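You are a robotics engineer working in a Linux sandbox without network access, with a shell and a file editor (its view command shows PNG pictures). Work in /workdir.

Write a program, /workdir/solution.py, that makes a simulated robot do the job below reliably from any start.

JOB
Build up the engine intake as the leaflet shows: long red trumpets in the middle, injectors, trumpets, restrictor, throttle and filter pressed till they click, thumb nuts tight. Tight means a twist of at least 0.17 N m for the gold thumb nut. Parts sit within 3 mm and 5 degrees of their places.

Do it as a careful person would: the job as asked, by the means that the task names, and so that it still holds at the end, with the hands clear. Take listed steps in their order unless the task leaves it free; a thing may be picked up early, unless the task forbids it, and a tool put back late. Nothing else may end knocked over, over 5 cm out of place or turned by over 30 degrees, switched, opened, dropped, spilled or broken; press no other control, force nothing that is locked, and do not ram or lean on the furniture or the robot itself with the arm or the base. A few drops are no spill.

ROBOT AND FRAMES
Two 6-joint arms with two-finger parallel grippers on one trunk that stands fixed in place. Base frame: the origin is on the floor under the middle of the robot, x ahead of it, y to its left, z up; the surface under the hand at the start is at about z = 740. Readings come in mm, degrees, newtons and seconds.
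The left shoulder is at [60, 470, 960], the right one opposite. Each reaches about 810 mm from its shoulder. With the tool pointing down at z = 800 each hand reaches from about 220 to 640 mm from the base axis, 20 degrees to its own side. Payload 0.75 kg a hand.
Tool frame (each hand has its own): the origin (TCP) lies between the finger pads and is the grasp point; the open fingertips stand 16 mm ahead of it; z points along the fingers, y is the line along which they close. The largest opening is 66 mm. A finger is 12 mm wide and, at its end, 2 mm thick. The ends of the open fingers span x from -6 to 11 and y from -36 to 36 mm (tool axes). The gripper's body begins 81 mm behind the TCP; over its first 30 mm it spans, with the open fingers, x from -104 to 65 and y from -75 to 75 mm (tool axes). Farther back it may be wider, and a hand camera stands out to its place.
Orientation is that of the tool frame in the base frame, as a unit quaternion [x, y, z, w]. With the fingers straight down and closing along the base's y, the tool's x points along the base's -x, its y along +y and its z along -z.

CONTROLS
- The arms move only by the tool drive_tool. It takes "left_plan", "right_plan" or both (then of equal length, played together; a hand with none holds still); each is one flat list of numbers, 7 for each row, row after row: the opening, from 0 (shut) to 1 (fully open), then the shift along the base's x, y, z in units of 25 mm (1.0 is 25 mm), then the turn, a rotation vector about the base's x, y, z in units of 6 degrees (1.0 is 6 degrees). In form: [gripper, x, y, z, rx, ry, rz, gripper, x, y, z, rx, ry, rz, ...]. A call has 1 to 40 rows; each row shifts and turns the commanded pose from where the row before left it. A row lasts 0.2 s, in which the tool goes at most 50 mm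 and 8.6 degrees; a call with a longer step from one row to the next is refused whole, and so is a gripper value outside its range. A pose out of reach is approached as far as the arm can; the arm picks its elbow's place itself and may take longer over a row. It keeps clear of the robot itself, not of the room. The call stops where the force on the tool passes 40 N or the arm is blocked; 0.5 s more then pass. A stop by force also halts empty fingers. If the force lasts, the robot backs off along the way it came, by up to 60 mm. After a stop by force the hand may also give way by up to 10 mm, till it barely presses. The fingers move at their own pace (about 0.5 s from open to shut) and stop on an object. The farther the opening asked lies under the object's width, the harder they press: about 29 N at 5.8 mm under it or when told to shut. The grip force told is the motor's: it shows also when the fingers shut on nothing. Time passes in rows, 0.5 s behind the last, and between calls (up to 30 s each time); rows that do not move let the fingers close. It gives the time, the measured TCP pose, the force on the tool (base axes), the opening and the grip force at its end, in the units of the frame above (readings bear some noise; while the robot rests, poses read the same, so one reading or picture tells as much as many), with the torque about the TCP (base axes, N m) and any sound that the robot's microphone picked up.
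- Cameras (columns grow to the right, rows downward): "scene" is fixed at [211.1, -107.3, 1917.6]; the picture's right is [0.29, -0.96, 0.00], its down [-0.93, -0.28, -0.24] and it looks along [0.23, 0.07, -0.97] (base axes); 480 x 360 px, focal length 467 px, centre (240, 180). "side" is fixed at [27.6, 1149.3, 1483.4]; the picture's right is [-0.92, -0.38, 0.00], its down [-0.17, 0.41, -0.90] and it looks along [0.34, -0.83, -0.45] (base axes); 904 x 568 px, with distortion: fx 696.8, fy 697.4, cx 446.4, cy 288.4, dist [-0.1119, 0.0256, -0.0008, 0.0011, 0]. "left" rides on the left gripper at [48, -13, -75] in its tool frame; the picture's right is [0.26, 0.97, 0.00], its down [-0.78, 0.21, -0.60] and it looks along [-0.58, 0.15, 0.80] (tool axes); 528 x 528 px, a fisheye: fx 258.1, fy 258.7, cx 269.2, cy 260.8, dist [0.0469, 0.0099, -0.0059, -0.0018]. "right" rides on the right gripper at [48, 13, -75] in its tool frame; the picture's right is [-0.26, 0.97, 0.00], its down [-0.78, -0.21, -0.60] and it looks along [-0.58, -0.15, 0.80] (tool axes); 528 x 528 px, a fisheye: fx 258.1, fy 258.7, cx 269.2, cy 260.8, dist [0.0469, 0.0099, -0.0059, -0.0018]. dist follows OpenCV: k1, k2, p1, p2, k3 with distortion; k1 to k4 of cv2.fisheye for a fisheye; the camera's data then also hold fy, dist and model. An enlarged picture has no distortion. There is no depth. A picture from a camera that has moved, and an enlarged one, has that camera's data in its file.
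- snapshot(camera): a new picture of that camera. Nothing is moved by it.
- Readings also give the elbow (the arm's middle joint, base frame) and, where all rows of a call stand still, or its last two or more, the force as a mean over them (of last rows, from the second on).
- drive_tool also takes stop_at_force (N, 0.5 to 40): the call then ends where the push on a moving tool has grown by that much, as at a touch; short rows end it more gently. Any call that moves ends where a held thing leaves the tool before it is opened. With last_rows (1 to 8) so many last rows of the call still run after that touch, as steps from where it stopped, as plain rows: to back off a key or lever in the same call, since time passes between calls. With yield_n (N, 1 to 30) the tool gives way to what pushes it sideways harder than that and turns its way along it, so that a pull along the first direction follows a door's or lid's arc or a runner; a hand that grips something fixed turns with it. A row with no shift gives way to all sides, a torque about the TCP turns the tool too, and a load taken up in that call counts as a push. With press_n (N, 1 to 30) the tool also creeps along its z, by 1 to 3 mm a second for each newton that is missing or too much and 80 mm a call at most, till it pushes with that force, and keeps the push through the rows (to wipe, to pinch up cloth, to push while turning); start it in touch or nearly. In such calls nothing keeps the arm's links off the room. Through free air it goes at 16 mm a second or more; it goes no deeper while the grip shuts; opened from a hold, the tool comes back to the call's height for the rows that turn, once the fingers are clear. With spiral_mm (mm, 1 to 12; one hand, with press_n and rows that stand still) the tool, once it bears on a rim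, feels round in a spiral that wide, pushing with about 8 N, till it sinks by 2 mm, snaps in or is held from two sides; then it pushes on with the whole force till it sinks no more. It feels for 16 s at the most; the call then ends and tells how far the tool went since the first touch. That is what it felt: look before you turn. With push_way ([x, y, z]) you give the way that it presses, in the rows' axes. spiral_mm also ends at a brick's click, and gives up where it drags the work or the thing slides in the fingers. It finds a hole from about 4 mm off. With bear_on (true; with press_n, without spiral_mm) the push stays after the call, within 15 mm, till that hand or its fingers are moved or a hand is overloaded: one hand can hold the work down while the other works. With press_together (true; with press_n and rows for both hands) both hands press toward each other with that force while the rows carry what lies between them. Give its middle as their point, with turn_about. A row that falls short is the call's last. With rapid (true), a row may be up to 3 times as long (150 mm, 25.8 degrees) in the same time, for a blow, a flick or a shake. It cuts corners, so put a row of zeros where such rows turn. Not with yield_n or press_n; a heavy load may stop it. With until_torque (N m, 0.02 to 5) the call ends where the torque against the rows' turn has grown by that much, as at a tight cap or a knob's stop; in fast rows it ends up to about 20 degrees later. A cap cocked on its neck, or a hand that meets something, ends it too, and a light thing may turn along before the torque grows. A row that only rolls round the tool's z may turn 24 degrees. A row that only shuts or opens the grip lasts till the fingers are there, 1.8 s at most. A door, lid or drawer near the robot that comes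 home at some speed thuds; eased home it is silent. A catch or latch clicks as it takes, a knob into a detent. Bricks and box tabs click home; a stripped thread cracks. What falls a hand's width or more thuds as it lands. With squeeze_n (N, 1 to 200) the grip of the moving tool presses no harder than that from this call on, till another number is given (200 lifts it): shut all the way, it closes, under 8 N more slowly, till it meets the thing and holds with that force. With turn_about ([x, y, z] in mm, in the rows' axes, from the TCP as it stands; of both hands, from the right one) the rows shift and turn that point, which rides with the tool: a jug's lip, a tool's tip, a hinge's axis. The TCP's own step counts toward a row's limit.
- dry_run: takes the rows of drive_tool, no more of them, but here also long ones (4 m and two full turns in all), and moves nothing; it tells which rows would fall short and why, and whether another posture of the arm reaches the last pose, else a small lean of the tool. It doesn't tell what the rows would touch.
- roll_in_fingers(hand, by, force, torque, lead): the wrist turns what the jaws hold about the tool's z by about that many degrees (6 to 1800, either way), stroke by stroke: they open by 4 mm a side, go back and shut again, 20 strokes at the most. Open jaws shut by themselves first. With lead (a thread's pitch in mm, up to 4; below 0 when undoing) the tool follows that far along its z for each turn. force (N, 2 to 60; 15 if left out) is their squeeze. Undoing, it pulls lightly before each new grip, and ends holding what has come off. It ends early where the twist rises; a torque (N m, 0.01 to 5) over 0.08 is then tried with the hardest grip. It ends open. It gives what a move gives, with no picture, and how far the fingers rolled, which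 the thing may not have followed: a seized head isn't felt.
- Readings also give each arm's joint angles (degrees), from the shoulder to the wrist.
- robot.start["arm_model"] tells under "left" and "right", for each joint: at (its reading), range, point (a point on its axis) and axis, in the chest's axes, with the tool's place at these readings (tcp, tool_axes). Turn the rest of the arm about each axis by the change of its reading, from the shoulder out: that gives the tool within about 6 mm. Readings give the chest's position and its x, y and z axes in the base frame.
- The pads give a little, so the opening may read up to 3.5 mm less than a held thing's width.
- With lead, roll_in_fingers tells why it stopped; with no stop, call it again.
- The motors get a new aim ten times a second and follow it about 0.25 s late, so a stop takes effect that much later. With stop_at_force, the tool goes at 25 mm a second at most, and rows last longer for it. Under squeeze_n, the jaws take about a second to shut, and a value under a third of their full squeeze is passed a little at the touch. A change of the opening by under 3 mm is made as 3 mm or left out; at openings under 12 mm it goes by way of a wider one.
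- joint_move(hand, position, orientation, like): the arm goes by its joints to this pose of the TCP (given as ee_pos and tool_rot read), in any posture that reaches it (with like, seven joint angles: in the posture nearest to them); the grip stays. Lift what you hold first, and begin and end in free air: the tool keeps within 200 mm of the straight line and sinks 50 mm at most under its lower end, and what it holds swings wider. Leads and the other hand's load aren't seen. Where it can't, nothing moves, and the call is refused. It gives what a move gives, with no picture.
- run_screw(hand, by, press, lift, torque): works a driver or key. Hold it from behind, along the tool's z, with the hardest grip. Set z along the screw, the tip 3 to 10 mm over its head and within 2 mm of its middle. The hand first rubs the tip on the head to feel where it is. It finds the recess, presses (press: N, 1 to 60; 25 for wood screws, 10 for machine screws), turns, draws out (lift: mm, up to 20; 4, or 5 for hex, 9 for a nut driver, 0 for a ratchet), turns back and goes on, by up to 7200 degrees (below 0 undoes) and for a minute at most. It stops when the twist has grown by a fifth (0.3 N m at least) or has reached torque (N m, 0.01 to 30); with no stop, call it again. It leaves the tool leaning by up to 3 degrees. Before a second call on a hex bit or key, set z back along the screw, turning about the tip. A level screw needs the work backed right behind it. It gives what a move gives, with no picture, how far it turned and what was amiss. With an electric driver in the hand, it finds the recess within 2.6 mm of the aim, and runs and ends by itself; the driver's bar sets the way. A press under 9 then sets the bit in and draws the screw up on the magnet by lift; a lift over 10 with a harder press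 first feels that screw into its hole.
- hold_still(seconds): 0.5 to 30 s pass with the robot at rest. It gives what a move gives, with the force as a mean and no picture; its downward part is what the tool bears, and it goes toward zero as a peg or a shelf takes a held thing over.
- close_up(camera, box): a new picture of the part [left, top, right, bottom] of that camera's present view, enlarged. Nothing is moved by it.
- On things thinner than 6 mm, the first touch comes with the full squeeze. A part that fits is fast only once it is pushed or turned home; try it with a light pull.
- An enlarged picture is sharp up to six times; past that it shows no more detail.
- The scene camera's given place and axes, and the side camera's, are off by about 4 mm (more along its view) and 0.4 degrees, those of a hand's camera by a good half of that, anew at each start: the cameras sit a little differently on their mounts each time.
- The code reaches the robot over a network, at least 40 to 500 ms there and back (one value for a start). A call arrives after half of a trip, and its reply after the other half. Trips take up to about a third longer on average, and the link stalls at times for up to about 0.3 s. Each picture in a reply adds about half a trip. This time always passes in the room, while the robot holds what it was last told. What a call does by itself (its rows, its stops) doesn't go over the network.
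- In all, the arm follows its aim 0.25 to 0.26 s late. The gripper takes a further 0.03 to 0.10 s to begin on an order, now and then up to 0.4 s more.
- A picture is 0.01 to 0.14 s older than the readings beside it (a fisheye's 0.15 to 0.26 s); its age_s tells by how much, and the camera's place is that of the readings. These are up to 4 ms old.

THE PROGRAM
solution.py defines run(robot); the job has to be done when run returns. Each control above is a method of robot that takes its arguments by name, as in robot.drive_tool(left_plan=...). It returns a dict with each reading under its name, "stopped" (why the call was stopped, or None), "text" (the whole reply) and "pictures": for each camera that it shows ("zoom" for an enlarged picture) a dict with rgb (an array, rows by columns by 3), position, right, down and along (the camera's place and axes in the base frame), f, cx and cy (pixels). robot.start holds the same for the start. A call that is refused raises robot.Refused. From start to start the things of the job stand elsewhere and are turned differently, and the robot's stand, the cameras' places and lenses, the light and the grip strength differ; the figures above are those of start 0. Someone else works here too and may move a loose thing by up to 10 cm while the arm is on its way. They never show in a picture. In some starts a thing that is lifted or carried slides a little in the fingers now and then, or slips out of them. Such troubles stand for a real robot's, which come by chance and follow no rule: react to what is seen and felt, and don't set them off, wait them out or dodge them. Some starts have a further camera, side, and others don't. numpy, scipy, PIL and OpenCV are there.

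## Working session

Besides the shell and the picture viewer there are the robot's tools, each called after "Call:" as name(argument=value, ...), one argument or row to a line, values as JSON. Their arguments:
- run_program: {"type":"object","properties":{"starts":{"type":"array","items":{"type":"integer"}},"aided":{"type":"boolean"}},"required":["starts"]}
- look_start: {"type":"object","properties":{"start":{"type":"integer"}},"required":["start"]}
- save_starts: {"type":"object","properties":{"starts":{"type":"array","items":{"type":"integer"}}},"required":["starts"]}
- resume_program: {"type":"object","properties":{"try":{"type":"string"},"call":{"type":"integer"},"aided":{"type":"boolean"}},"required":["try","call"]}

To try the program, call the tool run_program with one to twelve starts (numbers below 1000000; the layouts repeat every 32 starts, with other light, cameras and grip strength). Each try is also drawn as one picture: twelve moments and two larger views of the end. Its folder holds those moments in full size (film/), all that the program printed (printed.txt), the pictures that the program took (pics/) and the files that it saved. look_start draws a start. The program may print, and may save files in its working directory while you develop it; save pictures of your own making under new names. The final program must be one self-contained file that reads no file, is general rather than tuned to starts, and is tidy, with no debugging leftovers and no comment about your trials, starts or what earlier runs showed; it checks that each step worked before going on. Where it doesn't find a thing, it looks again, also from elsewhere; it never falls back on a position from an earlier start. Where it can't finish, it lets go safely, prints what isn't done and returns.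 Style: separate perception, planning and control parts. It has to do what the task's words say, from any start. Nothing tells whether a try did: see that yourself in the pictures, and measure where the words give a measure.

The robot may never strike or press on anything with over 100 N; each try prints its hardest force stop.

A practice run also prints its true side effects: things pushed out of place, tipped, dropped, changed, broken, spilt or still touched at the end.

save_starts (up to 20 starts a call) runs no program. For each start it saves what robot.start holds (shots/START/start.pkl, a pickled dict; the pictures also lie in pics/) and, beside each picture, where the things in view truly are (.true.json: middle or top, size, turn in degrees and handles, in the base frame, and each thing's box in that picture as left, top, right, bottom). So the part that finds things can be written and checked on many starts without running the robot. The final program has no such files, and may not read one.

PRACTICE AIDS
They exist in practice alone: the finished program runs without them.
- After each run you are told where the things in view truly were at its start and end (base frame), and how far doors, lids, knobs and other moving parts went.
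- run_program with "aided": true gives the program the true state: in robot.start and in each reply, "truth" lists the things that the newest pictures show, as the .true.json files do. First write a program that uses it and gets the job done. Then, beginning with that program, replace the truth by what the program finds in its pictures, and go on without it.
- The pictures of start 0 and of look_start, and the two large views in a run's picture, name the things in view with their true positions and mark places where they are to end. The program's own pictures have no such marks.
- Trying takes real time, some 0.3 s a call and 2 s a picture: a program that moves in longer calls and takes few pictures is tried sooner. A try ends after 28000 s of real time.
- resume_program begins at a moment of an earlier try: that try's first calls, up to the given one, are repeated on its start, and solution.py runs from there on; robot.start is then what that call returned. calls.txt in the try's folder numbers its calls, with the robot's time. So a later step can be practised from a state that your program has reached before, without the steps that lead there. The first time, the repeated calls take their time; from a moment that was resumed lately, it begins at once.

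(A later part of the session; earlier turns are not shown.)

```bash
cd /workdir && cat src/d_vision.py src/e_survey.py
```

```text
# ======================================================================================
# Perception: pictures and the fitting of shapes to their edges
# ======================================================================================
class View:
    """A picture with its lens; T is the camera's pose."""

    def __init__(self, rgb, T, focal, centre, fisheye=None):
        self.rgb, self.T, self.fisheye = rgb, T, fisheye
        self.focal, self.centre = np.array(focal, float), np.array(centre, float)
        self.size = np.array(rgb.shape[1::-1])
        self._slopes, self._fields = None, {}

    @classmethod
    def of(cls, picture):
        """The view of a picture as the robot gives it."""
        axes = Rotation.from_matrix(np.c_[picture["right"], picture["down"], picture["along"]]).as_matrix()
        fisheye = np.array(picture["dist"]) if picture.get("model") == "fisheye" else None
        centre = np.array([picture["cx"], picture["cy"]]) - (0.5 if fisheye is None else 0.0)
        return cls(picture["rgb"], pose(axes, picture["position"]), (picture["f"], picture.get("fy", picture["f"])), centre, fisheye)

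    def shrunk(self, factor):
        size = np.round(self.size * factor).astype(int)
        scale = size / self.size
        return View(cv2.resize(self.rgb, tuple(size), interpolation=cv2.INTER_AREA), self.T, self.focal * scale,
                    (self.centre + 0.5) * scale - 0.5, self.fisheye)

    def matrix(self):
        return np.array([[self.focal[0], 0, self.centre[0]], [0, self.focal[1], self.centre[1]], [0, 0, 1]])

    def pixels(self, P):
        """Where points in the camera's frame show."""
        if self.fisheye is None:
            return P[..., :2] / np.maximum(P[..., 2:], 1e-3) * self.focal + self.centre
        r = length(P[..., :2]) + 1e-9
        angle = np.minimum(np.arctan2(r, P[..., 2]), 1.4)
        bent = angle * np.polyval(np.r_[self.fisheye[::-1], 1], angle ** 2)
        return P[..., :2] * (bent / r)[..., None] * self.focal + self.centre

    def project(self, points):
        return self.pixels(apply(inv(self.T), points))

    def contains(self, uv, margin=5):
        inside = ((uv > margin) & (uv < self.size - 1 - margin)).all(-1)
        if self.fisheye is not None:
            inside &= length((uv - self.centre) / self.focal) < 1.11
        return inside

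    def slopes(self):
        """The gradient of the light along u and along v, and the gain that makes it a contrast."""
        if self._slopes is None:
            light = cv2.GaussianBlur(((self.rgb.astype(np.float32) + 6) / 128) ** 2.2, (0, 0), 0.8)
            level = cv2.GaussianBlur(light.mean(2), (0, 0), 3.0)[..., None]
            grey = light.mean(2, keepdims=True)
            light = grey + 1.4 * (light - grey)
            self._slopes = [cv2.Scharr(light, cv2.CV_32F, 1 - k, k) / 32 for k in (0, 1)] + [58 * level ** -0.7]
        return self._slopes

    def field(self, blur):
        """Edge strength (0 to 1) times exp(2i * the direction of the edge's normal)."""
        if 0 not in self._fields:
            du, dv, gain = self.slopes()
            du, dv = du * gain, dv * gain
            uu, vv, uv = (du * du).mean(2), (dv * dv).mean(2), (du * dv).mean(2)
            self._fields[0] = np.dstack([uu - vv, 2 * uv]) / (uu + vv + EDGE_CONTRAST ** 2)[..., None]
        if blur not in self._fields:
            self._fields[blur] = cv2.GaussianBlur(self._fields[0], (0, 0), blur)
        return self._fields[blur].view(np.complex64)[..., 0]


EDGE_CONTRAST = 3.0
SIGHT_STEPS = np.r_[0.8, 1.6, np.arange(2.5, 30, 1.6), np.arange(30, 200, 3.0)]


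def unhidden(points, eye, bodies):
    """Which points can be seen from the eye."""
    rays = eye - points
    far = length(rays)
    way = points[:, None] + (rays / far[:, None])[:, None] * np.minimum(SIGHT_STEPS, far[:, None] - 5)[..., None]
    seen = np.ones(len(points), bool)
    for body in bodies:
        if seen.any():
            seen[seen] = body.distance(way[seen], 0.0).min(1) > -0.25
    return seen


class Fit:
    """A shape fitted to a picture. T is its pose, support the share of its edges that lie on
    edges of the picture, and info the inverse covariance of T in the frame of the search."""

    def __init__(self, T, support=0.0, count=0, info=np.zeros((6, 6)), twist=np.zeros(6)):
        self.T, self.support, self.count, self.info, self.twist = T, support, count, info, twist


class EdgeFitter:
    """Finds the pose of solids near a guess. The pose may differ from the guess by a twist in
    the frame `pivot`, with the standard deviations `sigma`."""

    def __init__(self, view, solids, guess, sigma, pivot=None, hiders=(), riders=(), step=None, keep=None):
        self.view, self.solids, self.guess, self.sigma = view, solids, guess, np.maximum(sigma, 1e-6)
        self.pivot = guess if pivot is None else pivot
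        self.hiders, self.riders, self.keep = list(hiders), riders, keep
        self.step = step or 3.5 * length(view.T[:3, 3] - guess[:3, 3]) / view.focal[0]

    def pose_at(self, twist):
        return self.pivot @ nudge(twist) @ inv(self.pivot) @ self.guess

    def sample(self, twist):
        """Picks the edge points that show at this twist; tells whether there are enough."""
        T, eye = self.pose_at(twist), self.view.T[:3, 3]
        found = [e for solid in self.solids for e in solid.edges(apply(inv(T), eye), self.step)]
        points, tangents = (np.vstack(part) for part in zip(*found))
        world = apply(T, points)
        shown = self.view.contains(self.view.project(world))
        if self.keep is not None:
            shown &= self.keep(world)
        carried = [Body(body.solids, T @ inv(self.guess) @ body.T) for body in self.riders]
        shown[shown] = unhidden(world[shown], eye, self.hiders + [Body(self.solids, T)] + carried)
        self.points, self.tangents = points[shown], tangents[shown]
        return len(self.points) >= 8

    def image(self, twist):
        """The pixels of the edge points, their normals, and the pixels' change per sigma."""
        to_camera = inv(self.view.T)
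        local = apply(inv(self.pivot) @ self.guess, self.points)
        at = lambda t, P: self.view.pixels(apply(to_camera @ self.pivot @ nudge(t), P))
        uv = at(twist, local)
        along = at(twist, local + 0.1 * self.tangents @ (inv(self.pivot) @ self.guess)[:3, :3].T) - uv
        normals = np.c_[along[:, 1], -along[:, 0]] / (length(along)[:, None] + 1e-9)
        change = np.stack([(at(twist + 1e-3 * s, local) - uv) * 1e3 for s in np.diag(self.sigma)], -1)
        return uv, normals, change

    def candidates(self, twist, reach, blur, count):
        """The best-scoring twists on a grid; reach is in pixels, or None for the whole prior."""
        uv, normals, change = self.image(twist)
        thin = np.linspace(0, len(uv) - 1, min(len(uv), 260)).astype(int)
        uv, normals, change = uv[thin], normals[thin], change[thin]
        across = np.einsum("nk,nkj->nj", normals, change)
        ways = np.linalg.svd(across, full_matrices=False)[2]
        gains = ((across @ ways.T) ** 4).mean(0) ** 0.25
        spans = 2.6 * gains if reach is None else np.minimum(2.6 * gains, reach)
        while np.prod(2 * np.floor(spans / (1.4 * blur) + 0.4) + 1) > 16000:
            blur = round(blur * 1.25, 1)
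        ticks = [np.arange(-n, n + 1) * 1.4 * blur / g for n, g in zip(np.floor(spans / (1.4 * blur) + 0.4), gains + 1e-9)]
        grid = np.stack(np.meshgrid(*ticks), -1).reshape(-1, 6) @ ways
        grid = grid[length(grid + twist / self.sigma) < max(3.4, length(twist / self.sigma) + 0.1)]
        u, v = (np.clip((uv[:, k] + 0.5 + grid @ change[:, k].T).astype(int), 0, self.view.size[k] - 1) for k in (0, 1))
        turn = ((normals[:, 0] - 1j * normals[:, 1]) ** 2).astype(np.complex64)
        score = (self.view.field(blur)[v, u] @ turn).real / len(uv)
        score *= np.exp(-0.012 * ((grid + twist / self.sigma) ** 2).sum(1))
        best = []
        for _ in range(count):
            k = score.argmax()
            if np.isfinite(score[k]):
                best.append(twist + grid[k] * self.sigma)
                score[length((grid - grid[k]) @ ways.T * gains) < 2.5 * blur] = -np.inf
        return best, blur

    def offsets(self, uv, normals, window):
        """For each point the distance along its normal to the likeliest edge, and its weight."""
        t = np.arange(-2.5 * window - 1, 2.5 * window + 1.01, 0.5)
        where = (uv[:, None] + t[:, None] * normals[:, None]).astype(np.float32)
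        du, dv, gain = (cv2.remap(s, where, None, cv2.INTER_CUBIC) for s in self.view.slopes())
        across = length(du * normals[:, None, :1] + dv * normals[:, None, 1:]) / np.sqrt(3)
        along = length(du * normals[:, None, 1:] - dv * normals[:, None, :1]) / np.sqrt(3)
        middle = across[:, 1:-1]
        peak = (middle >= across[:, :-2]) & (middle > across[:, 2:]) & (middle > 1.8 * along[:, 1:-1])
        contrast = np.abs(middle * gain[:, 1:-1])
        strength = peak * contrast ** 2 / (contrast ** 2 + EDGE_CONTRAST ** 2)
        k = (strength * contrast ** 0.3 * np.exp(-0.5 * (t[1:-1] / window) ** 2)).argmax(1)
        rows = np.arange(len(uv))
        a, b, c = (across[rows, k + j] for j in range(3))
        return t[k + 1] + 0.25 * np.clip((a - c) / np.minimum(a - 2 * b + c, -1e-6), -1, 1), strength[rows, k]

    def polish(self, twist, windows):
        for window in windows:
            uv, normals, change = self.image(twist)
            gap, strength = self.offsets(uv, normals, window)
            J = np.einsum("nk,nkj->nj", normals, change)
            now, move = twist / self.sigma, np.zeros(6)
            for _ in range(3):
                miss = gap - J @ move
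                weight = strength / (1 + (miss / (0.6 * window)) ** 2) ** 2
                weight *= min(0.5, 120 / len(uv)) / window ** 2
                info = J.T @ (weight[:, None] * J)
                move = np.linalg.solve(info + np.eye(6), J.T @ (weight * gap) - now)
            twist = twist + move * self.sigma
        support = np.mean(strength * np.exp(-0.5 * (miss / 0.8) ** 2))
        return Fit(self.pose_at(twist), support, len(uv), info / np.outer(self.sigma, self.sigma), twist)

    def run(self, tries=4):
        if not self.sample(np.zeros(6)):
            return Fit(self.guess)
        merit = lambda fit: fit.support * np.exp(-0.012 * length(fit.twist / self.sigma) ** 2)
        starts, first_blur = self.candidates(np.zeros(6), None, 1.5, tries)
        fits = []
        for twist in starts:
            blur = first_blur
            if not self.sample(twist):
                continue
            while blur > 1.5:
                (twist,), blur = self.candidates(twist, 1.3 * blur, max(1.5, round(blur / 2, 1)), 1)
            fits.append(self.polish(twist, (2.0, 1.5, 1.0)))
        if not fits or not self.sample(max(fits, key=merit).twist):
            return Fit(self.guess)
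        best = self.polish(max(fits, key=merit).twist, (1.0,))
        if tries > 1:
            _, ways = np.linalg.eigh(best.info * np.outer(self.sigma, self.sigma))
            across = np.einsum("nk,nkj->nj", *self.image(best.twist)[1:])
            for way in ways.T:
                size = 4.0 / (np.abs(across @ way).max() + 1e-9)
                for step in (-size, size) if size < 2.5 else ():
                    best = max(best, self.polish(best.twist + step * way * self.sigma, (2.0, 1.5, 1.0)), key=merit)
        return self.polish(best.twist, (1.0, 0.8)) if self.sample(best.twist) else Fit(self.guess)


def best_turn(view, thing, hiders):
    """The pose of a thing with a round body, turned about its axis to where its other solids fit best."""
    body, *details = thing.solids
    scores = []
    for turn in np.arange(-180, 180, 4) * DEG:
        fitter = EdgeFitter(view, details, thing.T @ upright(0, 0, 0, turn), np.zeros(6), hiders=[Body([body], thing.T), *hiders], step=1.0)
        if fitter.sample(np.zeros(6)):
            uv, normals, _ = fitter.image(np.zeros(6))
            u, v = np.round(uv).astype(int).T
            scores.append(((view.field(1.5)[v, u] @ (normals[:, 0] - 1j * normals[:, 1]) ** 2).real / np.sqrt(len(uv)), turn))
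    return thing.T @ upright(0, 0, 0, max(scores, default=(0, 0))[1])


# ======================================================================================
# Perception: the table as the scene camera shows it
# ======================================================================================
WORK_AREA = np.array([[200.0, -600.0], [820.0, 600.0]])
LOOKING_DOWN = np.array([[0.0, -1.0, 0.0], [-1.0, 0.0, 0.0], [0.0, 0.0, -1.0]])


def painted(rgb, paint):
    """Which pixels have a hue in the given range and at least the given saturation."""
    hue, saturation, _ = cv2.split(cv2.cvtColor(rgb.astype(np.float32) / 255, cv2.COLOR_RGB2HSV))
    return ((hue - paint[0]) % 360 <= paint[1] - paint[0]) & (saturation >= paint[2])


def plan_view(tiles, mm_per_pixel=0.8):
    """Joins enlarged pictures of one camera into a picture that looks straight down."""
    T = pose(LOOKING_DOWN, tiles[0].T[:3, 3])
    focal = (T[2, 3] - TABLE_Z) / mm_per_pixel
    spanned = apply(inv(T), [(*corner, TABLE_Z + z) for corner in WORK_AREA for z in (0, 80)])
    spanned = spanned[:, :2] / spanned[:, 2:] * focal
    width, height = np.ptp(spanned, axis=0).astype(int) // 2 * 2
    view = View(np.zeros((height, width, 3), np.uint8), T, (focal, focal), -spanned.min(0))
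    for tile in tiles:
        warp = tile.matrix() @ tile.T[:3, :3].T @ LOOKING_DOWN @ np.linalg.inv(view.matrix())
        warped = lambda image, how: cv2.warpPerspective(image, warp, (width, height), flags=how | cv2.WARP_INVERSE_MAP)
        inside = warped(np.pad(np.ones(tile.size[::-1] - 4, np.uint8), 2), cv2.INTER_NEAREST) > 0
        view.rgb[inside] = warped(tile.rgb, cv2.INTER_CUBIC)[inside]
    return view


def bounding_corners(body):
    boxes = [np.array(list(itertools.product(*zip(s.low, s.high)))) for s in body.solids]
    return [apply(body.T, s.corners if isinstance(s, Hull) else box) for s, box in zip(body.solids, boxes)]


class Survey:
    """Finds things that stand on the table in a picture that looks straight down."""

    def __init__(self, view):
        self.view = view
        self.field = view.field(2.0)[::2, ::2]
        self.colours = cv2.GaussianBlur(view.rgb, (0, 0), 0.8)[::2, ::2]
        red, green, blue = cv2.split(cv2.GaussianBlur(view.rgb, (0, 0), 1.2).astype(np.float32) + 1)
        greenness = (2 * green - red - blue) / (red + green + blue)
        self.greenness = greenness / np.median(greenness[green > 1])
        top = cv2.morphologyEx(np.uint8(self.greenness[::2, ::2] > 0.6), cv2.MORPH_OPEN, np.ones((9, 9), np.uint8))
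        outline = max(cv2.findContours(top, cv2.RETR_EXTERNAL, cv2.CHAIN_APPROX_SIMPLE)[0], key=cv2.contourArea)
        self.table = cv2.fillConvexPoly(np.zeros_like(top), cv2.convexHull(outline), 1)

    def on_table(self, cell, height=0.0):
        """The point at a height above the table that shows in a cell."""
        ray = LOOKING_DOWN @ np.r_[(2 * np.array(cell) - self.view.centre) / self.view.focal, 1]
        return self.view.T[:3, 3] + ray * (self.view.T[2, 3] - TABLE_Z - height)

    def table_top(self):
        corners = np.array([self.on_table(cell)[:2] for cell in cv2.convexHull(cv2.findNonZero(self.table))[:, 0]])
        return Slab(corners[ConvexHull(corners).vertices], -1000, 3000)

    def clear_of(self, bodies):
        """Which cells show the table and none of the bodies."""
        clear = self.table.copy()
        for body in bodies:
            for corners in bounding_corners(body):
                cv2.fillConvexPoly(clear, cv2.convexHull((self.view.project(corners) / 2).astype(np.int32)), 0)
        return clear

    def stencil(self, kind, yaw):
        """The edges of the kind's face, as they would show in the field, and the area within them."""
        below = upright(*self.view.T[:2, 3], TABLE_Z, yaw)
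        points, tangents = (np.vstack(a) for a in zip(*[e for s in kind.solids for e in s.edges(1000 * UP, 1.4)]))
        level = np.abs(points[:, 2] - kind.face) < 1
        cells = np.round((self.view.project(apply(below, points[level])) - self.view.centre) / 2).astype(int)
        along = tangents[level] @ below[:3, :3].T @ LOOKING_DOWN
        half = np.abs(cells).max(0)
        edges, area = np.zeros(2 * half[::-1] + 1, np.complex64), np.zeros(2 * half[::-1] + 1, np.float32)
        np.add.at(edges, tuple((cells + half).T[::-1]), (along[:, 1] - 1j * along[:, 0]) ** 2 / len(cells))
        cv2.fillConvexPoly(area, cv2.convexHull((cells + half).astype(np.int32)), 1)
        return edges, area / area.sum()

    def guesses(self, kind, known, most):
        """The poses at which the kind's face fits best."""
        slide = lambda image, stencil: cv2.filter2D(np.float32(image), -1, np.float32(stencil), borderType=cv2.BORDER_CONSTANT)
        yaws = np.arange(-90, 90, 3) * DEG if kind.period == np.pi else np.arange(-8, 9, 2) * DEG if kind is JIG else [0.0]
        colour = None if kind.paint is None else painted(self.colours, kind.paint)
        scores = []
        for yaw in yaws:
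            edges, area = self.stencil(kind, yaw)
            score = slide(self.field.real, edges.real) + slide(self.field.imag, edges.imag)
            scores.append(score if colour is None else score * np.minimum(slide(colour, area) * 3, 1))
        score, turn = np.max(scores, 0) * self.clear_of(known), np.argmax(scores, 0)
        for _ in range(most):
            row, column = np.unravel_index(score.argmax(), score.shape)
            if score[row, column] < 0.08:
                break
            yield upright(*self.on_table((column, row), kind.face)[:2], TABLE_Z, yaws[turn[row, column]])
            cv2.circle(score, (int(column), int(row)), int(kind.high[0]), 0, -1)

    def find(self, kind, known, count):
        """Up to `count` things of a kind that are not among the known ones."""
        sigma = spread((2, 2, 0.5), (0, 0, 1.5 if kind.high[1] > 100 else 0))
        fits = [EdgeFitter(self.view, kind.solids, guess, sigma, hiders=known).run(1)
                for guess in self.guesses(kind, known, count + 3)]
        fits.sort(key=lambda fit: -fit.support)
        found = [Thing(kind, fit.T) for fit in fits[:count] if fit.support > 0.3]
        return [Thing(kind, best_turn(self.view, thing, [])) for thing in found] if kind is THROTTLE else found

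    def paint_share(self, thing, radius, height):
        """How much of a disc about a thing's axis shows in the thing's colour."""
        points = np.vstack([ring_samples(0, 0, height, share * radius, 1.0)[0] for share in (0.5, 0.75, 1.0)])
        u, v = np.clip(self.view.project(apply(thing.T, points)) + 0.5, 0, self.view.size - 1).astype(int).T
        return painted(self.view.rgb[v, u][None], thing.kind.paint).mean()

    def find_injectors(self, rack):
        slots = [Thing(INJECTOR, rack.T @ pose(p=(0, y, RACK_FLOOR_Z))) for y in RACK_SLOTS_Y]
        return [injector for injector in slots if self.paint_share(injector, 8, 32) > 0.1]

    def find_leaflet(self, jig):
        """The leaflet is fitted to the border of the green table top, so that its print doesn't count."""
        grey = np.clip((self.greenness - 0.45) * 400, 0, 120) + 60
        view = View(np.dstack([grey] * 3).astype(np.uint8), self.view.T, self.view.focal, self.view.centre)
        shown = lambda points: (points[:, 0] < WORK_AREA[1, 0] - 10) & (points[:, 2] < TABLE_Z + 150)
        fit = EdgeFitter(view, LEAFLET.solids, jig.T @ pose(p=(150, 0, 0)), spread((35, 35, 0.5), (0, 0, 7)), keep=shown).run(6)
        return Thing(LEAFLET, fit.T)
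```

```bash
cd /workdir && cat src/f_plan.py
```

```text
# ======================================================================================
# Planning
# ======================================================================================
LONGEST_REACH = 582.0
LEANS, FAN = np.arange(10, 56, 5) * DEG, np.arange(-90, 91, 10) * DEG
PICK_LIFT, RELAY_COST = 40.0, 6.0
EASY_ELBOW, LOOSE_TOP = 60 * DEG, TABLE_Z + 78
JOINT_RANGE = np.array([[-100, -60, 36, -115, 16, -165], [100, 67, 150, 115, 120, 165]]) * DEG


class Grip:
    """How a kind is held: the height of the pinch on it, its width there, the headings of the tool in its
    frame (any if None), its weight, the squeeze, and the push that it gets in this grip (N)."""

    spot = PINCH

    def __init__(self, height, width, headings=None, weight=0.4, squeeze=200, push=0, slack=12.0):
        self.height, self.width = height, width
        self.weight, self.squeeze, self.push = weight, squeeze, push
        self.headings = None if headings is None else np.array(headings) * DEG
        self.opening = min(width + slack, FULL_OPENING)


class Press(Grip):
    """How the fingertips bear on a kind that clicks: at which height and how far apart. To reach a shoulder
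    they pass the neck above it with some slack."""

    spot = TIP

    def __init__(self, height, width, headings=None, slack=0.0):
        super().__init__(height, width, headings, slack=slack)


ALL_ROUND = range(-180, 180, 10)
GRIPS = {
    INJECTOR: Grip(33, 16, (-6, 0, 6), push=20),
    PILLAR: Grip(40, 18),
    RAIL: Grip(12, 22, (-90, 90), 1.3),
    NUT: Grip(11.5, 22.5, weight=0.1),
    SHORT: Grip(31, 52),
    LONG: Grip(45, 52),
    COVER: Grip(74.5, 46, ALL_ROUND, 3.3),
    RESTRICTOR: Grip(55, 43.5),
    THROTTLE: Grip(38.4, 35.8, ALL_ROUND, 0.9, slack=7.5),
    FILTER: Grip(58, 48, squeeze=14),
}
PRESSES = {
    INJECTOR: Press(41, 0, (-6, 0, 6), slack=22),
    SHORT: Press(36, 44),
    LONG: Press(50, 44),
    RESTRICTOR: Press(59, 37.7),
    THROTTLE: Press(29.4, 38, slack=6),
    FILTER: Press(63, 14),
}


def ease(arm, T):
    """How far the joints stay from the ends of their useful range at a pose; negative if beyond."""
    q = arm.calibration.joints(T)
    return np.minimum(q - JOINT_RANGE[0], JOINT_RANGE[1] - q).min()


def stretch(arm, T):
    """How much straighter than is good the elbow is at a pose; there the friction shows as a large force."""
    return max(EASY_ELBOW - arm.calibration.joints(T)[2], 0)


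def clearance(balls, poses, bodies, within, floor=TABLE_Z - 2):
    """For each pose, the least gap between balls that ride with it and the floor or the bodies."""
    poses = np.reshape(poses, (-1, 4, 4))
    centres = balls[:, :3] @ poses[:, :3, :3].transpose(0, 2, 1) + poses[:, None, :3, 3]
    gaps = centres[..., 2] - floor
    low, high = centres.min((0, 1)), centres.max((0, 1))
    reach = within + balls[:, 3].max()
    for body in bodies:
        corners = np.vstack(bounding_corners(body))
        if (corners.min(0) - reach < high).all() and (corners.max(0) + reach > low).all():
            gaps = np.minimum(gaps, body.distance(centres, reach))
    return np.minimum((gaps - balls[:, 3]).min(1), within)


def has_room(arm, T, obstacles):
    """Whether the arm can take the hand, as it is now, to a pose, and the hand touches nothing there."""
    return ease(arm, T) > -4 * DEG and clearance(hand_balls(arm.opening, arm.mount[:3, 3]), T, obstacles, 6.0)[0] > 0


def load_balls(kind, in_tool):
    """Balls in the tool frame that mark the bottom and the top of a held thing."""
    grid = np.stack(np.meshgrid(*[np.linspace(a, b, int((b - a) / 14) + 2) for a, b in zip(kind.low[:2], kind.high[:2])],
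                                [0, kind.height / 2]), -1).reshape(-1, 3)
    if not kind.period:
        grid[:, :2] /= np.maximum(length(grid[:, :2]) / kind.high[0], 1)[:, None]
    return np.c_[apply(in_tool, grid), np.zeros(len(grid))]


def natural_heading(arm, point):
    return np.arctan2(*(point - arm.shoulder)[1::-1])


def stance_costs(arm, point, headings, lean, grip, obstacles, lift):
    """What it costs to pinch at a point from each heading and to rise from there by `lift`: infinite
    if it can't be done, otherwise low where the arm is at ease and the hand has room."""
    poses = [hand_pose(point, heading, lean, grip.spot) for heading in headings]
    eases = np.array([min(ease(arm, T), ease(arm, shifted(T, lift * UP))) for T in poses])
    costs = np.full(len(poses), np.inf)
    possible = np.flatnonzero(eases > 0)
    if len(possible):
        balls = hand_balls(grip.opening, arm.mount[:3, 3])
        balls[:, 3] += np.interp(-balls[:, 2], (-10, 70), (0, 4))
        column = [shifted(poses[k], rise * UP) for k in possible for rise in (0, 12, 25, 45)]
        room = clearance(balls, column, obstacles, 6.0).reshape(-1, 4).min(1)
        askew = wrap(np.asarray(headings)[possible] - natural_heading(arm, point))
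        strain = np.array([max(stretch(arm, poses[k]), stretch(arm, shifted(poses[k], lift * UP))) for k in possible])
        costs[possible] = np.where(room > 0, (6 - room) ** 2 / 6 + 3 * np.exp(-eases[possible] / (6 * DEG))
                                   + (1 + grip.weight) * (strain / (14 * DEG)) ** 2
                                   + (askew / (60 * DEG)) ** 2 + ((lean - 22 * DEG) / (22 * DEG)) ** 2, np.inf)
    return costs


def headings_for(arm, grip, T):
    return natural_heading(arm, T[:3, 3]) + FAN if grip.headings is None else yaw_of(T) + grip.headings


class Transfer:
    """How an arm takes a thing to a goal: the tool's poses at both ends, and the cost."""

    def __init__(self, cost=np.inf, arm=None, thing=None, pick=None, place=None):
        self.cost, self.arm, self.thing, self.pick, self.place = cost, arm, thing, pick, place
        self.origin = None if thing is None else thing.T
        self.goal = None if thing is None else place @ inv(pick) @ thing.T


class Planner:
    """Plans transfers among things that stand still."""

    def __init__(self, arms, things, table):
        self.arms, self.things, self.table, self.known = arms, things, table, {}

    def stances(self, arm, thing, T, lift):
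        """The pinch point on a thing at T, the headings to try, and their costs for each lean."""
        key = (arm.name, thing.kind.name, T.tobytes())
            grip, obstacles = GRIPS[thing.kind], [other for other in self.things if other is not thing]
            point, headings = apply(T, (0, 0, grip.height)), headings_for(arm, grip, T)
            costs = np.array([stance_costs(arm, point, headings, lean, grip, obstacles, lift) for lean in LEANS])
            self.known[key] = point, headings, costs

    def transfer(self, arm, thing, goal, lift, moved=None):
        """The best way for this arm to take a thing (from the pose `moved`, if given) to a goal, which
        it has to enter from `lift` above."""
        source, here, picks = self.stances(arm, thing, thing.T if moved is None else moved, PICK_LIFT)
        best = Transfer()
        if np.isinf(picks).all():
            return best
        for turn in np.arange(0, 6.2, thing.kind.period or 7):
            target, there, places = self.stances(arm, thing, goal @ upright(0, 0, 0, turn), lift)
            if thing.kind.period:
                costs = picks + places
                lean, a = np.unravel_index(costs.argmin(), costs.shape)
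                b = a
            else:
                lean = (picks.min(1) + places.min(1)).argmin()
                a, b = picks[lean].argmin(), places[lean].argmin()
            cost = picks[lean, a] + places[lean, b]
            if cost < best.cost:
                best = Transfer(cost, arm, thing, hand_pose(source, here[a], LEANS[lean]), hand_pose(target, there[b], LEANS[lean]))
        return best

    def resting_places(self, thing, arms):
        """Free poses on the table for a thing, those first that are handy for both of the arms."""
        obstacles = [other for other in self.things if other is not thing]
        foot = load_balls(thing.kind, np.eye(4))[:, :3] + 8 * UP
        places = []
        for yaw in np.arange(0, thing.kind.period or 0.1, 15 * DEG if thing.kind.period == np.pi else 45 * DEG):
            poses = np.array([upright(x, y, TABLE_Z, yaw) for x in range(260, 560, 30) for y in range(-390, 391, 30)])
            points = foot @ poses[0, :3, :3].T + poses[:, None, :3, 3]
            room = np.min([body.distance(points, 45.0).min(1) for body in obstacles], 0)
            within = -self.table.distance(points).max(1)
            handy = sum(((length(poses[:, :2, 3] - arm.shoulder[:2]) - 500) / 130) ** 4 for arm in arms)
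            places += [(h + ((45 - r) / 20) ** 2, T) for h, r, w, T in zip(handy, room, within, poses) if r > 14 and w > 15]
        return [T for _, T in sorted(places, key=lambda place: place[0])]

    def relay(self, thing, goal, lift):
        """The first leg of the best way to a goal on which the thing is set down once; it bears the whole cost."""
        easiest = lambda T, rise: min(self.arms, key=lambda arm: self.stances(arm, thing, T, rise)[2].min())
        first, second = easiest(thing.T, PICK_LIFT), easiest(goal, lift)
        best, tried = Transfer(), []
        for T in self.resting_places(thing, (first, second)):
            if len(tried) >= (3 if np.isfinite(best.cost) else 25):
                break
            if all(length(twist_of(inv(T) @ other) / spread(55, 10)) > 1 for other in tried):
                tried.append(T)
                leg = self.transfer(first, thing, T, PICK_LIFT)
                if leg.cost < best.cost:
                    leg.cost += RELAY_COST + self.transfer(second, thing, goal, lift, T).cost
                    best = min(best, leg, key=lambda t: t.cost)
        return best

    def next_move(self, candidates, goal, lift):
        """The cheapest transfer that brings one of the candidates to the goal, or on its way there."""
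        cheapest = lambda transfers: min(transfers, key=lambda t: t.cost)
        direct = cheapest(self.transfer(arm, thing, goal, lift) for thing in candidates for arm in self.arms)
        if direct.cost < RELAY_COST + 3 or candidates[0].kind is INJECTOR:
            return direct
        handiest = min(candidates, key=lambda t: min(self.stances(arm, t, t.T, PICK_LIFT)[2].min() for arm in self.arms))
        return cheapest([direct, self.relay(handiest, goal, lift)])


def polar(arm, T):
    """A pose as the wrist's distance, bearing and height from the shoulder, the heading against that
    bearing, and the lean."""
    wrist = T[:3, 3] - T[:3, 2] * WRIST_TO_TCP - arm.shoulder
    bearing = np.arctan2(wrist[1], wrist[0])
    return np.array([length(wrist[:2]), bearing, wrist[2], wrap(heading_of(T) - bearing), lean_of(T)])


def from_polar(arm, numbers):
    distance, bearing, height, heading, lean = numbers
    distance = min(distance, np.sqrt(LONGEST_REACH ** 2 - height ** 2))
    R = rot_z(bearing + heading) @ rot_y(np.pi - lean)
    return pose(R, arm.shoulder + (distance * np.cos(bearing), distance * np.sin(bearing), height) + R[:, 2] * WRIST_TO_TCP)


def unfolded(arm, numbers):
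    """The pose for polar numbers, with the lean lessened as far as needed to keep the wrist bent."""
    numbers = np.array(numbers)
    while True:
        T = from_polar(arm, numbers)
        q = arm.calibration.joints(T)
        if numbers[4] < 0 or (q[4] > JOINT_RANGE[0, 4] - 2 * DEG and abs(q[3]) < JOINT_RANGE[1, 3] + 5 * DEG):
            return T
        numbers[4] -= 1 * DEG


def sweep(arm, A, B, step, turn_step):
    """Poses from A (left out) to B on a way that swings about the shoulder."""
    a, b = polar(arm, A), polar(arm, B)
    way = [unfolded(arm, a + (b - a) * t) for t in np.linspace(0, 1, 9)]
    count = int(np.ceil(sum(max(length(Q[:3, 3] - P[:3, 3]) / step, length(rotvec(Q[:3, :3] @ P[:3, :3].T)) / turn_step)
                            for P, Q in zip(way, way[1:]))))
    return [unfolded(arm, a + (b - a) * k / count) for k in range(1, count)] + [B]


def plan_route(arm, goal, balls, obstacles):
    """The corners of a way to the goal: up, across above all that stands or may stand there, and down."""
    start, best = arm.tool, (-np.inf, None)
    raised = lambda T, z: unfolded(arm, polar(arm, shifted(T, (z - T[2, 3]) * UP)))
    at_ends = min(clearance(balls, [start, goal], obstacles, 20.0).min() - 1.0, 15.0)
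    top = max(start[2, 3], goal[2, 3])
    for corners in [[goal]] + [[raised(start, z), raised(goal, z), goal] for z in np.arange(top, top + 240, 25)]:
        across, upright_leg = (15.0, LOOSE_TOP - 10), (min(at_ends, 3.0), TABLE_Z - 2)
        needs = [across] if len(corners) == 1 else [upright_leg, across, upright_leg]
        spare = min(clearance(balls, sweep(arm, A, B, 12.0, 5 * DEG), obstacles, 20.0, floor).min() - need
                    for A, B, (need, floor) in zip([start] + corners, corners, needs))
        if spare >= 0:
            return corners
        best = max(best, (spare, corners), key=lambda entry: entry[0])
    return best[1]


def plan_press(arms, part, obstacles, tried):
    """The arm, the heading and the lean for a press on a part, unlike those that were tried."""
    grip, options = PRESSES[part.kind], []
    for arm, lean in itertools.product(arms, LEANS):
        headings = headings_for(arm, grip, part.T)
        costs = stance_costs(arm, apply(part.T, (0, 0, grip.height)), headings, lean, grip, obstacles, PICK_LIFT)
        for other, heading, slant in tried:
            costs += 2 * (other is arm) * np.exp(-(wrap(headings - heading) ** 2 + (lean - slant) ** 2) / (12 * DEG) ** 2)
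        options.append((costs.min() + 2 * (arm is not part.move.arm), arm, headings[costs.argmin()], lean))
    cost, *stance = min(options, key=lambda option: option[0])
    if np.isinf(cost):
        raise Trouble(f"no hand can press on the {part.kind.name}")
    return stance


def plan_strokes(arms, nut, obstacles):
    """The arm, the lean and the first and last heading for the best strokes that screw a nut down. A stroke
    spans an odd number of half flutes, so that a nut that has followed it looks changed."""
    grip, options = GRIPS[NUT], []
    point = apply(nut, (0, 0, grip.height))
    for arm, lean in itertools.product(arms, np.arange(0, 56, 5) * DEG):
        headings = natural_heading(arm, point) + np.arange(90, -91, -5) * DEG
        free = np.isfinite(stance_costs(arm, point, headings, lean, grip, obstacles, 14))
        strains = np.array([stretch(arm, hand_pose(point, heading, lean)) for heading in headings])
        for strain in np.arange(0, 21, 4) * DEG:
            for a, b in np.flatnonzero(np.diff(np.r_[0, free & (strains <= strain), 0])).reshape(-1, 2):
                for span in np.arange(1.5, min((headings[a] - headings[b - 1]) / FLUTE + 0.01, 7)) * FLUTE:
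                    merit = np.log(span) - lean / (80 * DEG) - (strain / (16 * DEG)) ** 2
                    options.append((merit, arm, lean, (headings[a] + headings[b - 1]) / 2, span))
    if not options:
        raise Trouble("no hand can get at the nut")
    _, arm, lean, middle, span = max(options, key=lambda option: option[0])
    return arm, lean, middle + span / 2, middle - span / 2
```

```bash
cd /workdir && cat src/g_arm.py src/h_bench.py
```

```text
# ======================================================================================
# Control: one arm
# ======================================================================================
ROW_SHIFT, ROW_TURN = 42.0, 7.5 * DEG
FAST_TURN = 1.5 * DEG   # a joint that ends a move with a longer row may coast on
PIXELS_PER_MM = 4.5
DITHER = np.array([0, 0, 0, 0, 0, 1.5]) * DEG
STIFFNESS = np.array([68, 265, 240, 58, 100, 18]) * 1000.0   # N mm per radian


class Calibration:
    """Where an arm's tool and camera truly are at a reading. The numbers are the offsets of the six
    joints, the shift of the shoulder and the twist of the camera on its mount."""

    SIGMA = np.r_[np.full(6, 2.5 * DEG), 8.0, 8.0, 3.0, spread(2.5, 0.3)]
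    NOISE = spread(0.35, 0.1)

    def __init__(self, shoulder, mount):
        self.shoulder, self.mount = shoulder, mount
        self.numbers, self.sightings = np.zeros(15), []

    def tool(self, q, numbers=None):
        numbers = self.numbers if numbers is None else numbers
        return shifted(tool_pose(q + numbers[:6]), self.shoulder + numbers[6:9])

    def camera(self, q, numbers=None):
        numbers = self.numbers if numbers is None else numbers
        return self.tool(q, numbers) @ self.mount @ nudge(numbers[9:])

    def joints(self, T):
        return joint_angles(shifted(T, -self.shoulder - self.numbers[6:9])) - self.numbers[:6]

    def learn(self, q, fit, true_pose):
        """Takes in a fit, made about the tool at the reading q, of a thing whose pose is known."""
        pivot = self.tool(q)
        covariance = np.linalg.inv(fit.info + np.diag(spread(30, 15) ** -2)) + np.diag(self.NOISE ** 2)
        seen = inv(self.camera(q)) @ fit.T @ inv(true_pose) @ pivot
        self.sightings = self.sightings[-39:] + [(q, inv(pivot), seen, np.linalg.inv(np.linalg.cholesky(covariance)))]
        misses = lambda n: np.array([w @ twist_of(back @ self.camera(at, n) @ T) for at, back, T, w in self.sightings])
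        for _ in range(2):
            now = misses(self.numbers)
            trust = (1 + (now ** 2).mean(1, keepdims=True) / 6) ** -0.5
            J = np.array([((misses(self.numbers + 1e-3 * s) - now) * trust).ravel() * 1e3 for s in np.diag(self.SIGMA)]).T
            self.numbers = self.numbers - self.SIGMA * np.linalg.solve(
                J.T @ J + np.eye(15), J.T @ (now * trust).ravel() + self.numbers / self.SIGMA)


def jacobian(q, spot=PINCH):
    """How a spot of the tool moves and the tool turns with each joint."""
    T = tool_pose(q)
    moved = [tool_pose(q + 1e-6 * e) for e in np.eye(6)]
    turn = lambda D: np.array([D[2, 1], D[0, 2], D[1, 0]])
    return np.array([np.r_[apply(M, spot) - apply(T, spot), turn(M[:3, :3] @ T[:3, :3].T)] for M in moved]).T * 1e6


def give(q, down):
    """How far the joints give under a force (N) that presses the pinch down."""
    return -down * jacobian(q)[2] / STIFFNESS


def friction(q, weight):
    """How far the command must lie from the joint angles q for them to stay there with a weight (N) in
    the hand: the middle and the half width of the band in which friction holds them."""
    load, sag = 6.3 * np.sin(q[1] + ELBOW_OFFSET) + 2.4 * np.sin(q[1] + q[2]) + 1.4, give(q, weight)
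    middle = -np.array([0, 0.155 * load, 0.37, 0, 0, 0]) * DEG - sag
    return middle, np.array([0.17, 0.1 * load, 0.35, 0.03, 0.03, 0.03]) * DEG + 0.55 * np.abs(sag)


class Arm:
    """Moves one arm along true poses, making up for its offsets and for the friction and the give of
    its joints. `sense` tells for each joint where in its band of friction it is (-1 to 1). In free air
    the command follows from that and from where the arm has got to; while the hand touches something
    it is kept in `command`."""

    def __init__(self, robot, name):
        self.robot, self.name = robot, name
        self.take(robot.start)
        self.shoulder = np.add(robot.start["chest position"], robot.start["arm_model"][name]["point"][1]).round()
        self.mount = inv(self.read_pose) @ View.of(robot.start["pictures"][name]).T
        self.calibration = Calibration(self.shoulder, self.mount)
        self.sense, self.borne, self.command = np.zeros(6), 0.0, None
        self.aim_opening = FULL_OPENING
        self.load, self.in_tool = None, None
        self.sounds = []

    def take(self, reply):
        read = lambda key: np.array(reply[f"{self.name}_{key}"], float)
        self.read_pose = pose(Rotation.from_quat(read("tool_rot")).as_matrix(), read("ee_pos"))
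        self.force, self.moment, self.opening = read("force"), read("moment"), float(read("opening"))
        self.reply, self.stopped = reply, reply.get("stopped") or ""

    @property
    def q(self):
        return joint_angles(shifted(self.read_pose, -self.shoulder))

    @property
    def tool(self):
        return self.calibration.tool(self.q)

    def holds(self, kind):
        return abs(self.opening - GRIPS[kind].width + 1) < 0.22 * GRIPS[kind].width + 1

    def play(self, rows, **options):
        """Drives the rows; tells whether they all ran."""
        for first in range(0, len(rows), 40):
            plan = [float(number) for row in rows[first:first + 40] for number in row]
            self.take(self.robot.drive_tool(**{f"{self.name}_plan": plan}, **options))
            self.sounds.append(str(self.reply.get("heard")))
            if self.stopped:
                self.command = self.q if "now the measured one" in self.stopped else None
                break
        if self.load and not self.holds(self.load.kind):
            raise Mishap(f"the {self.load.kind.name} has left the fingers")
        return not self.stopped

    def still(self, count=1):
        return [[self.aim_opening / FULL_OPENING, 0, 0, 0, 0, 0, 0]] * count

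    def holding_command(self, q):
        middle, band = friction(q, self.borne)
        return q + middle + band * self.sense

    def present_command(self):
        return self.holding_command(self.q) if self.command is None else self.command

    def send(self, start, commands, touching=False, rest=0, **options):
        """Takes the command through these joint angles, one to a row. The wrist follows small turns only
        along with larger ones, so the hand rolls a little to and fro in rows that hardly turn it."""
        path, rows = [start], []
        for k, q in enumerate(commands):
            turning = np.abs(q - path[-1]).max() > 3 * DEG
            path.append(q if turning else q + DITHER / 2 * (-1) ** (len(commands) - k))
        poses = [tool_pose(q) for q in [*path, commands[-1] + DITHER, commands[-1]]]
        for A, B in zip(poses, poses[1:]):
            shift, turn = B[:3, 3] - A[:3, 3], rotvec(B[:3, :3] @ A[:3, :3].T)
            parts = int(max(length(shift) / 49.5, length(turn) / (8.5 * DEG))) + 1
            rows += [[self.aim_opening / FULL_OPENING, *shift / (25 * parts), *turn / (6 * DEG * parts)]] * parts
        self.command = commands[-1] if touching else None
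        return self.play(rows + self.still(rest), **options)

    def go(self, joints, down=0.0, **options):
        """Takes the arm through these joint angles, bearing down with a force (N) on what it touches."""
        start, commands, way = self.present_command(), [], [self.q, *joints]
        self.borne = GRIPS[self.load.kind].weight if self.load else 0.0
        for last, q in zip(way, joints):
            self.sense = np.clip(self.sense + (q - last) / (0.03 * DEG), -1, 1)
            commands.append(self.holding_command(q) + give(q, down))
        ran = self.send(start, commands, **options)
        if self.command is None:
            band = friction(self.q, self.borne)[1]
            slid = (np.ptp(way, axis=0) > 1.5 * band) & (np.abs(way[-1] - way[-2]) < FAST_TURN)
            self.sense = np.where(slid, self.sense, np.clip(self.sense + (way[-1] - self.q) / band, -1, 1))
        return ran

    def follow(self, poses, opening=None, **options):
        """Goes through poses, one to a row."""
        self.aim_opening = self.aim_opening if opening is None else opening
        return self.go([self.calibration.joints(T) for T in poses], **options)

    def slide(self, goal, step=ROW_SHIFT, **options):
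        """Goes straight to a pose."""
        return self.follow(between(self.tool, goal, step), **options)

    def rise(self, height):
        return self.slide(shifted(self.tool, height * UP), 12)

    def swing(self, point, lean, heading, **options):
        """Turns the tool about the upright through a point that it pinches."""
        start = heading + wrap(heading_of(self.tool) - heading)
        headings = np.linspace(start, heading, int(abs(heading - start) / (8 * DEG)) + 2)[1:]
        return self.follow([hand_pose(point, h, lean) for h in headings], **options)

    def offset(self, goal):
        """Where the foot of the load is, seen from its goal."""
        return (self.tool @ self.in_tool)[:3, 3] - goal[:3, 3]

    def push(self, force, touch=None, rows=3):
        """Bears down with a force (N) on what the hand touches, or met at the joint angles `touch`; with no
        force, the arm relaxes."""
        q, start = self.q if touch is None else touch, self.present_command()
        self.sense, self.borne = np.clip(give(q, force) / (0.5 * DEG), -1, 1), 0.0
        goal = self.holding_command(q) + give(q, force)
        return self.send(start, [start + (goal - start) * k / rows for k in range(1, rows + 1)], touching=True, rest=1)

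    def shoulder_turn(self, q, drop):
        """The turn of the shoulder alone that lowers the pinch by `drop`."""
        return np.eye(6)[1] * -drop / jacobian(q + self.calibration.numbers[:6])[2, 1]

    def above(self, T, height):
        """The pose from which a dip by `height` leads to T."""
        q = self.calibration.joints(T)
        return self.calibration.tool(q - self.shoulder_turn(q, height))

    def dip(self, drop, **options):
        """Lowers the hand by the shoulder alone, which keeps the friction of the other joints out of its way."""
        turn, rows = self.shoulder_turn(self.q, drop), int(abs(drop) / 3) + 1
        return self.go([self.q + turn * k / rows for k in range(1, rows + 1)], **options)

    def gap_to(self, goal, across, along, spot, turn):
        """The gap between the tool and a goal, and how the joints close it. Its units are `along` for a spot of
        the tool on the way of a dip, `across` beside that way, and `turn` for the tool's turn."""
        J, tool = jacobian(self.q + self.calibration.numbers[:6], spot), self.tool
        scale = np.diag(1 / np.r_[across, across, along, np.full(3, turn)])
        scale[:2, 2] = -J[:2, 1] / J[2, 1] / across
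        return scale @ J, scale @ np.r_[apply(goal, spot) - apply(tool, spot), rotvec(goal[:3, :3] @ tool[:3, :3].T)]

    def settle(self, goal, across, along, spot=PINCH, turn=1.3 * DEG, tries=7):
        """Corrects the pose till the gap to a goal is within its units; a small gap is partly chance."""
        for _ in range(tries):
            J, gap = self.gap_to(goal, across, along, spot, turn)
            size = max(length(gap[:2]), abs(gap[2]), length(gap[3:]) / 1.5)
            if size < 1:
                return True
            self.go([self.q + self.correction(J, gap) * np.interp(size, (1, 4), (0.7, 1))])
        return False

    def creep(self, goal, spot):
        """Goes slowly to a pose close by, in touch with something."""
        step = self.correction(*self.gap_to(goal, 0.6, 1.0, spot, 1.5 * DEG))
        rows = int(length(goal[:3, 3] - self.tool[:3, 3]) / 3) + 1
        return self.go([self.q + step * k / rows for k in range(1, rows + 1)], touching=True)

    def correction(self, J, gap):
        """The cheapest change of the joints that closes a gap. Each of the big joints brings in an error when it
        moves, above all when it turns back, so it is left alone if its part matters little."""
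        options = []
        for big in itertools.product((0, 1), repeat=3):
            free = np.r_[big, 1, 1, 1]
            step = np.linalg.solve((J * free).T @ (J * free) + np.eye(6) / (6 * DEG) ** 2, (J * free).T @ gap)
            errors = free * np.array([0.04, 0.06, 0.06, 0, 0, 0]) * DEG * np.where(step * self.sense < 0, 2, 1)
            options.append((((J @ step - gap) ** 2).sum() + ((J * errors) ** 2).sum(), step))
        return min(options, key=lambda option: option[0])[1]

    def set_jaws(self, opening, squeeze=200):
        self.aim_opening = opening
        self.play(self.still(), squeeze_n=squeeze)

    def heard(self, sound):
        return any(sound in heard for heard in self.sounds)

    def look(self, around=None, radius=np.inf):
        """A picture from the hand, enlarged to a ball about a point if that is small, and the reading it belongs to."""
        whole = View.of(self.robot.start["pictures"][self.name])
        whole.T = self.calibration.camera(self.q)
        distance = 1.0 if around is None else length(around - whole.T[:3, 3])
        half = max(whole.focal[0] * radius / distance, 44)
        if half > 170:
            view = View.of(self.robot.snapshot(camera=self.name)["pictures"][self.name])
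        else:
            middle = np.clip(whole.project(around), half, whole.size - half)
            box = [float(v) for v in np.r_[middle - half, middle + half]]
            view = View.of(self.robot.close_up(camera=self.name, box=box)["pictures"]["zoom"])
            view = view.shrunk(min(1.0, PIXELS_PER_MM * distance / view.focal[0]))
        q = joint_angles(shifted(view.T @ inv(self.mount), -self.shoulder))
        view.T = self.calibration.camera(q)
        return view, q


# ======================================================================================
# Perception: what is where
# ======================================================================================
LOOSE_KINDS = (RAIL, RACK, COVER, SHORT, LONG, RESTRICTOR, NUT, FILTER, THROTTLE, PILLAR)
SEEN, SURE = 0.36, 0.5   # the support of a fit that counts, and of one that needs no second look


def spin_doubt(kind):
    """By how many degrees a thing may be turned about its axis from where it is thought to be."""
    return 5 if kind in (INJECTOR, THROTTLE, NUT) else 1.5 if kind.period else 0


def best_fit(fit_near, guess):
    """Fits a thing near a guess; where that is poor, also near the outcome of a wider search."""
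    fit = fit_near(guess, 1)
    return fit if fit.support > SURE else max(fit, fit_near(fit_near(guess, 3).T, 1), key=lambda found: found.support)


class Bench:
    """What is known of the things on the table, and the looks that keep it up to date."""

    def __init__(self, robot):
        self.robot = robot
        self.things, self.jig, self.leaflet, self.table = [], None, None, None

    def others(self, *left_out):
        return [thing for thing in self.things if thing not in left_out]

    def loose(self, kind):
        return [thing for thing in self.things if thing.kind is kind and thing.seat is None]

    def occupant(self, seat):
        return next((thing for thing in self.things if thing.seat is seat), None)

    def scene_view(self):
        whole = View.of(self.robot.start["pictures"]["scene"])
        tile = whole.size / 3 + 2
        area = whole.project(np.array([(x, y, TABLE_Z) for x in np.arange(220, 800, 20) for y in np.arange(-540, 541, 20)], float))
        tiles = []
        for corner in itertools.product(*[np.linspace(0, size - side, 3) for size, side in zip(whole.size, tile)]):
            if ((area > corner) & (area < corner + tile)).all(1).any():
                box = [float(v) for v in (*corner, *(corner + tile))]
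                tiles.append(View.of(self.robot.close_up(camera="scene", box=box)["pictures"]["zoom"]))
        return plan_view(tiles)

    def survey(self):
        """Finds the loose things anew, and at first the fixed ones. The arms have to be out of the way."""
        survey = Survey(self.scene_view())
        if self.jig is None:
            self.jig = next(iter(survey.find(JIG, [], 1)), None)
            if self.jig is None:
                raise Mishap("the jig wasn't found")
            self.table, self.leaflet = survey.table_top(), survey.find_leaflet(self.jig)
        self.things = [self.jig, self.leaflet] + [thing for thing in self.things if thing.seat]
        for kind in LOOSE_KINDS:
            missing = kind.count - sum(thing.kind is kind for thing in self.things)
            self.things += survey.find(kind, self.things, missing) if missing else []
        for rack in self.loose(RACK):
            self.things += survey.find_injectors(rack)

    def sight_jig(self, arm, shift, turn_deg):
        """Learns from a look at the jig where the hand truly is."""
        view, q = arm.look()
        tool = arm.calibration.tool(q)
        hiders = [fingers(tool, arm.opening)] + self.others(self.jig)
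        fit = EdgeFitter(view, JIG.solids, self.jig.T, spread(shift, turn_deg), pivot=tool, hiders=hiders, step=2.0).run(5)
        if fit.support > SEEN:
            arm.calibration.learn(q, fit, self.jig.T)

    def inspect(self, arm, thing, sigma, around=None, radius=None):
        """Fits a thing that the hand is above."""
        kind = thing.kind
        view, q = arm.look(apply(thing.T, around or (0, 0, kind.height / 2)), radius or length(kind.high - kind.low) / 2 + 2.5 * sigma[0])
        hiders = [fingers(arm.calibration.tool(q), arm.opening)] + self.others(thing)
        fit = EdgeFitter(view, kind.solids, thing.T, sigma, hiders=hiders).run()
        if kind is THROTTLE and fit.support < SURE:
            turned = EdgeFitter(view, kind.solids, best_turn(view, Thing(kind, fit.T), hiders), sigma, hiders=hiders).run()
            return max(fit, turned, key=lambda found: found.support)
        return fit

    def check_load(self, arm):
        """Looks how the load lies in the fingers."""
        kind = arm.load.kind

        def fit_near(guess, doubt):
            view, q = arm.look(apply(arm.tool @ guess, (0, 0, kind.height / 2)), length(kind.high - kind.low) / 2 + 6 * doubt)
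            tool = arm.calibration.tool(q)
            hiders = [fingers(tool, arm.opening)] + self.others(arm.load)
            fit = EdgeFitter(view, kind.solids, tool @ guess, spread((2, 1, 2), (1.5, 3, spin_doubt(kind))) * doubt,
                             pivot=upright(*apply(tool, PINCH), heading_of(tool)), hiders=hiders).run()
            return Fit(inv(tool) @ fit.T, fit.support)

        fit = best_fit(fit_near, arm.in_tool)
        if fit.support < SEEN:
            raise Mishap(f"the {kind.name} doesn't show in the fingers")
        arm.in_tool, arm.load.T = fit.T, arm.tool @ fit.T

    def find_seat(self, arm, seat):
        """Where a seat is, after a look at the part that takes it."""
        goal = self.jig.T @ seat.T
        for host in (thing for thing in self.things if thing.kind is seat.host):
            mouth = (0, 0, host.kind.height)
            fit = self.inspect(arm, host, spread((1.5, 1.5, 1.5), (0.3, 0.3, 0.5 if host.kind.period else 0)), mouth, 45)
            if fit.support > SEEN:
                goal = shifted(goal, apply(fit.T, mouth) - apply(self.jig.T @ host.seat.T, mouth))
        return goal

    def check_seated(self, arm, part):
        """Looks at a part that was set on the jig; returns how far it stands above its seat."""
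        goal = self.jig.T @ part.seat.T
        for doubt in (1, 2):
            fit = self.inspect(arm, part, spread((1.2, 1.2, 2), (0.6, 0.6, spin_doubt(part.kind))) * doubt)
            off = inv(goal) @ fit.T
            if fit.support > SEEN and length(off[:2, 3]) < 3.5 and off[2, 3] < part.seat.rest + 3.5 and tilt_of(off) < 4 * DEG:
                part.T = upright(*fit.T[:3, 3], yaw_of(fit.T))
                return off[2, 3]
        part.seat = None
        raise Mishap(f"the {part.kind.name} isn't in its place")
```

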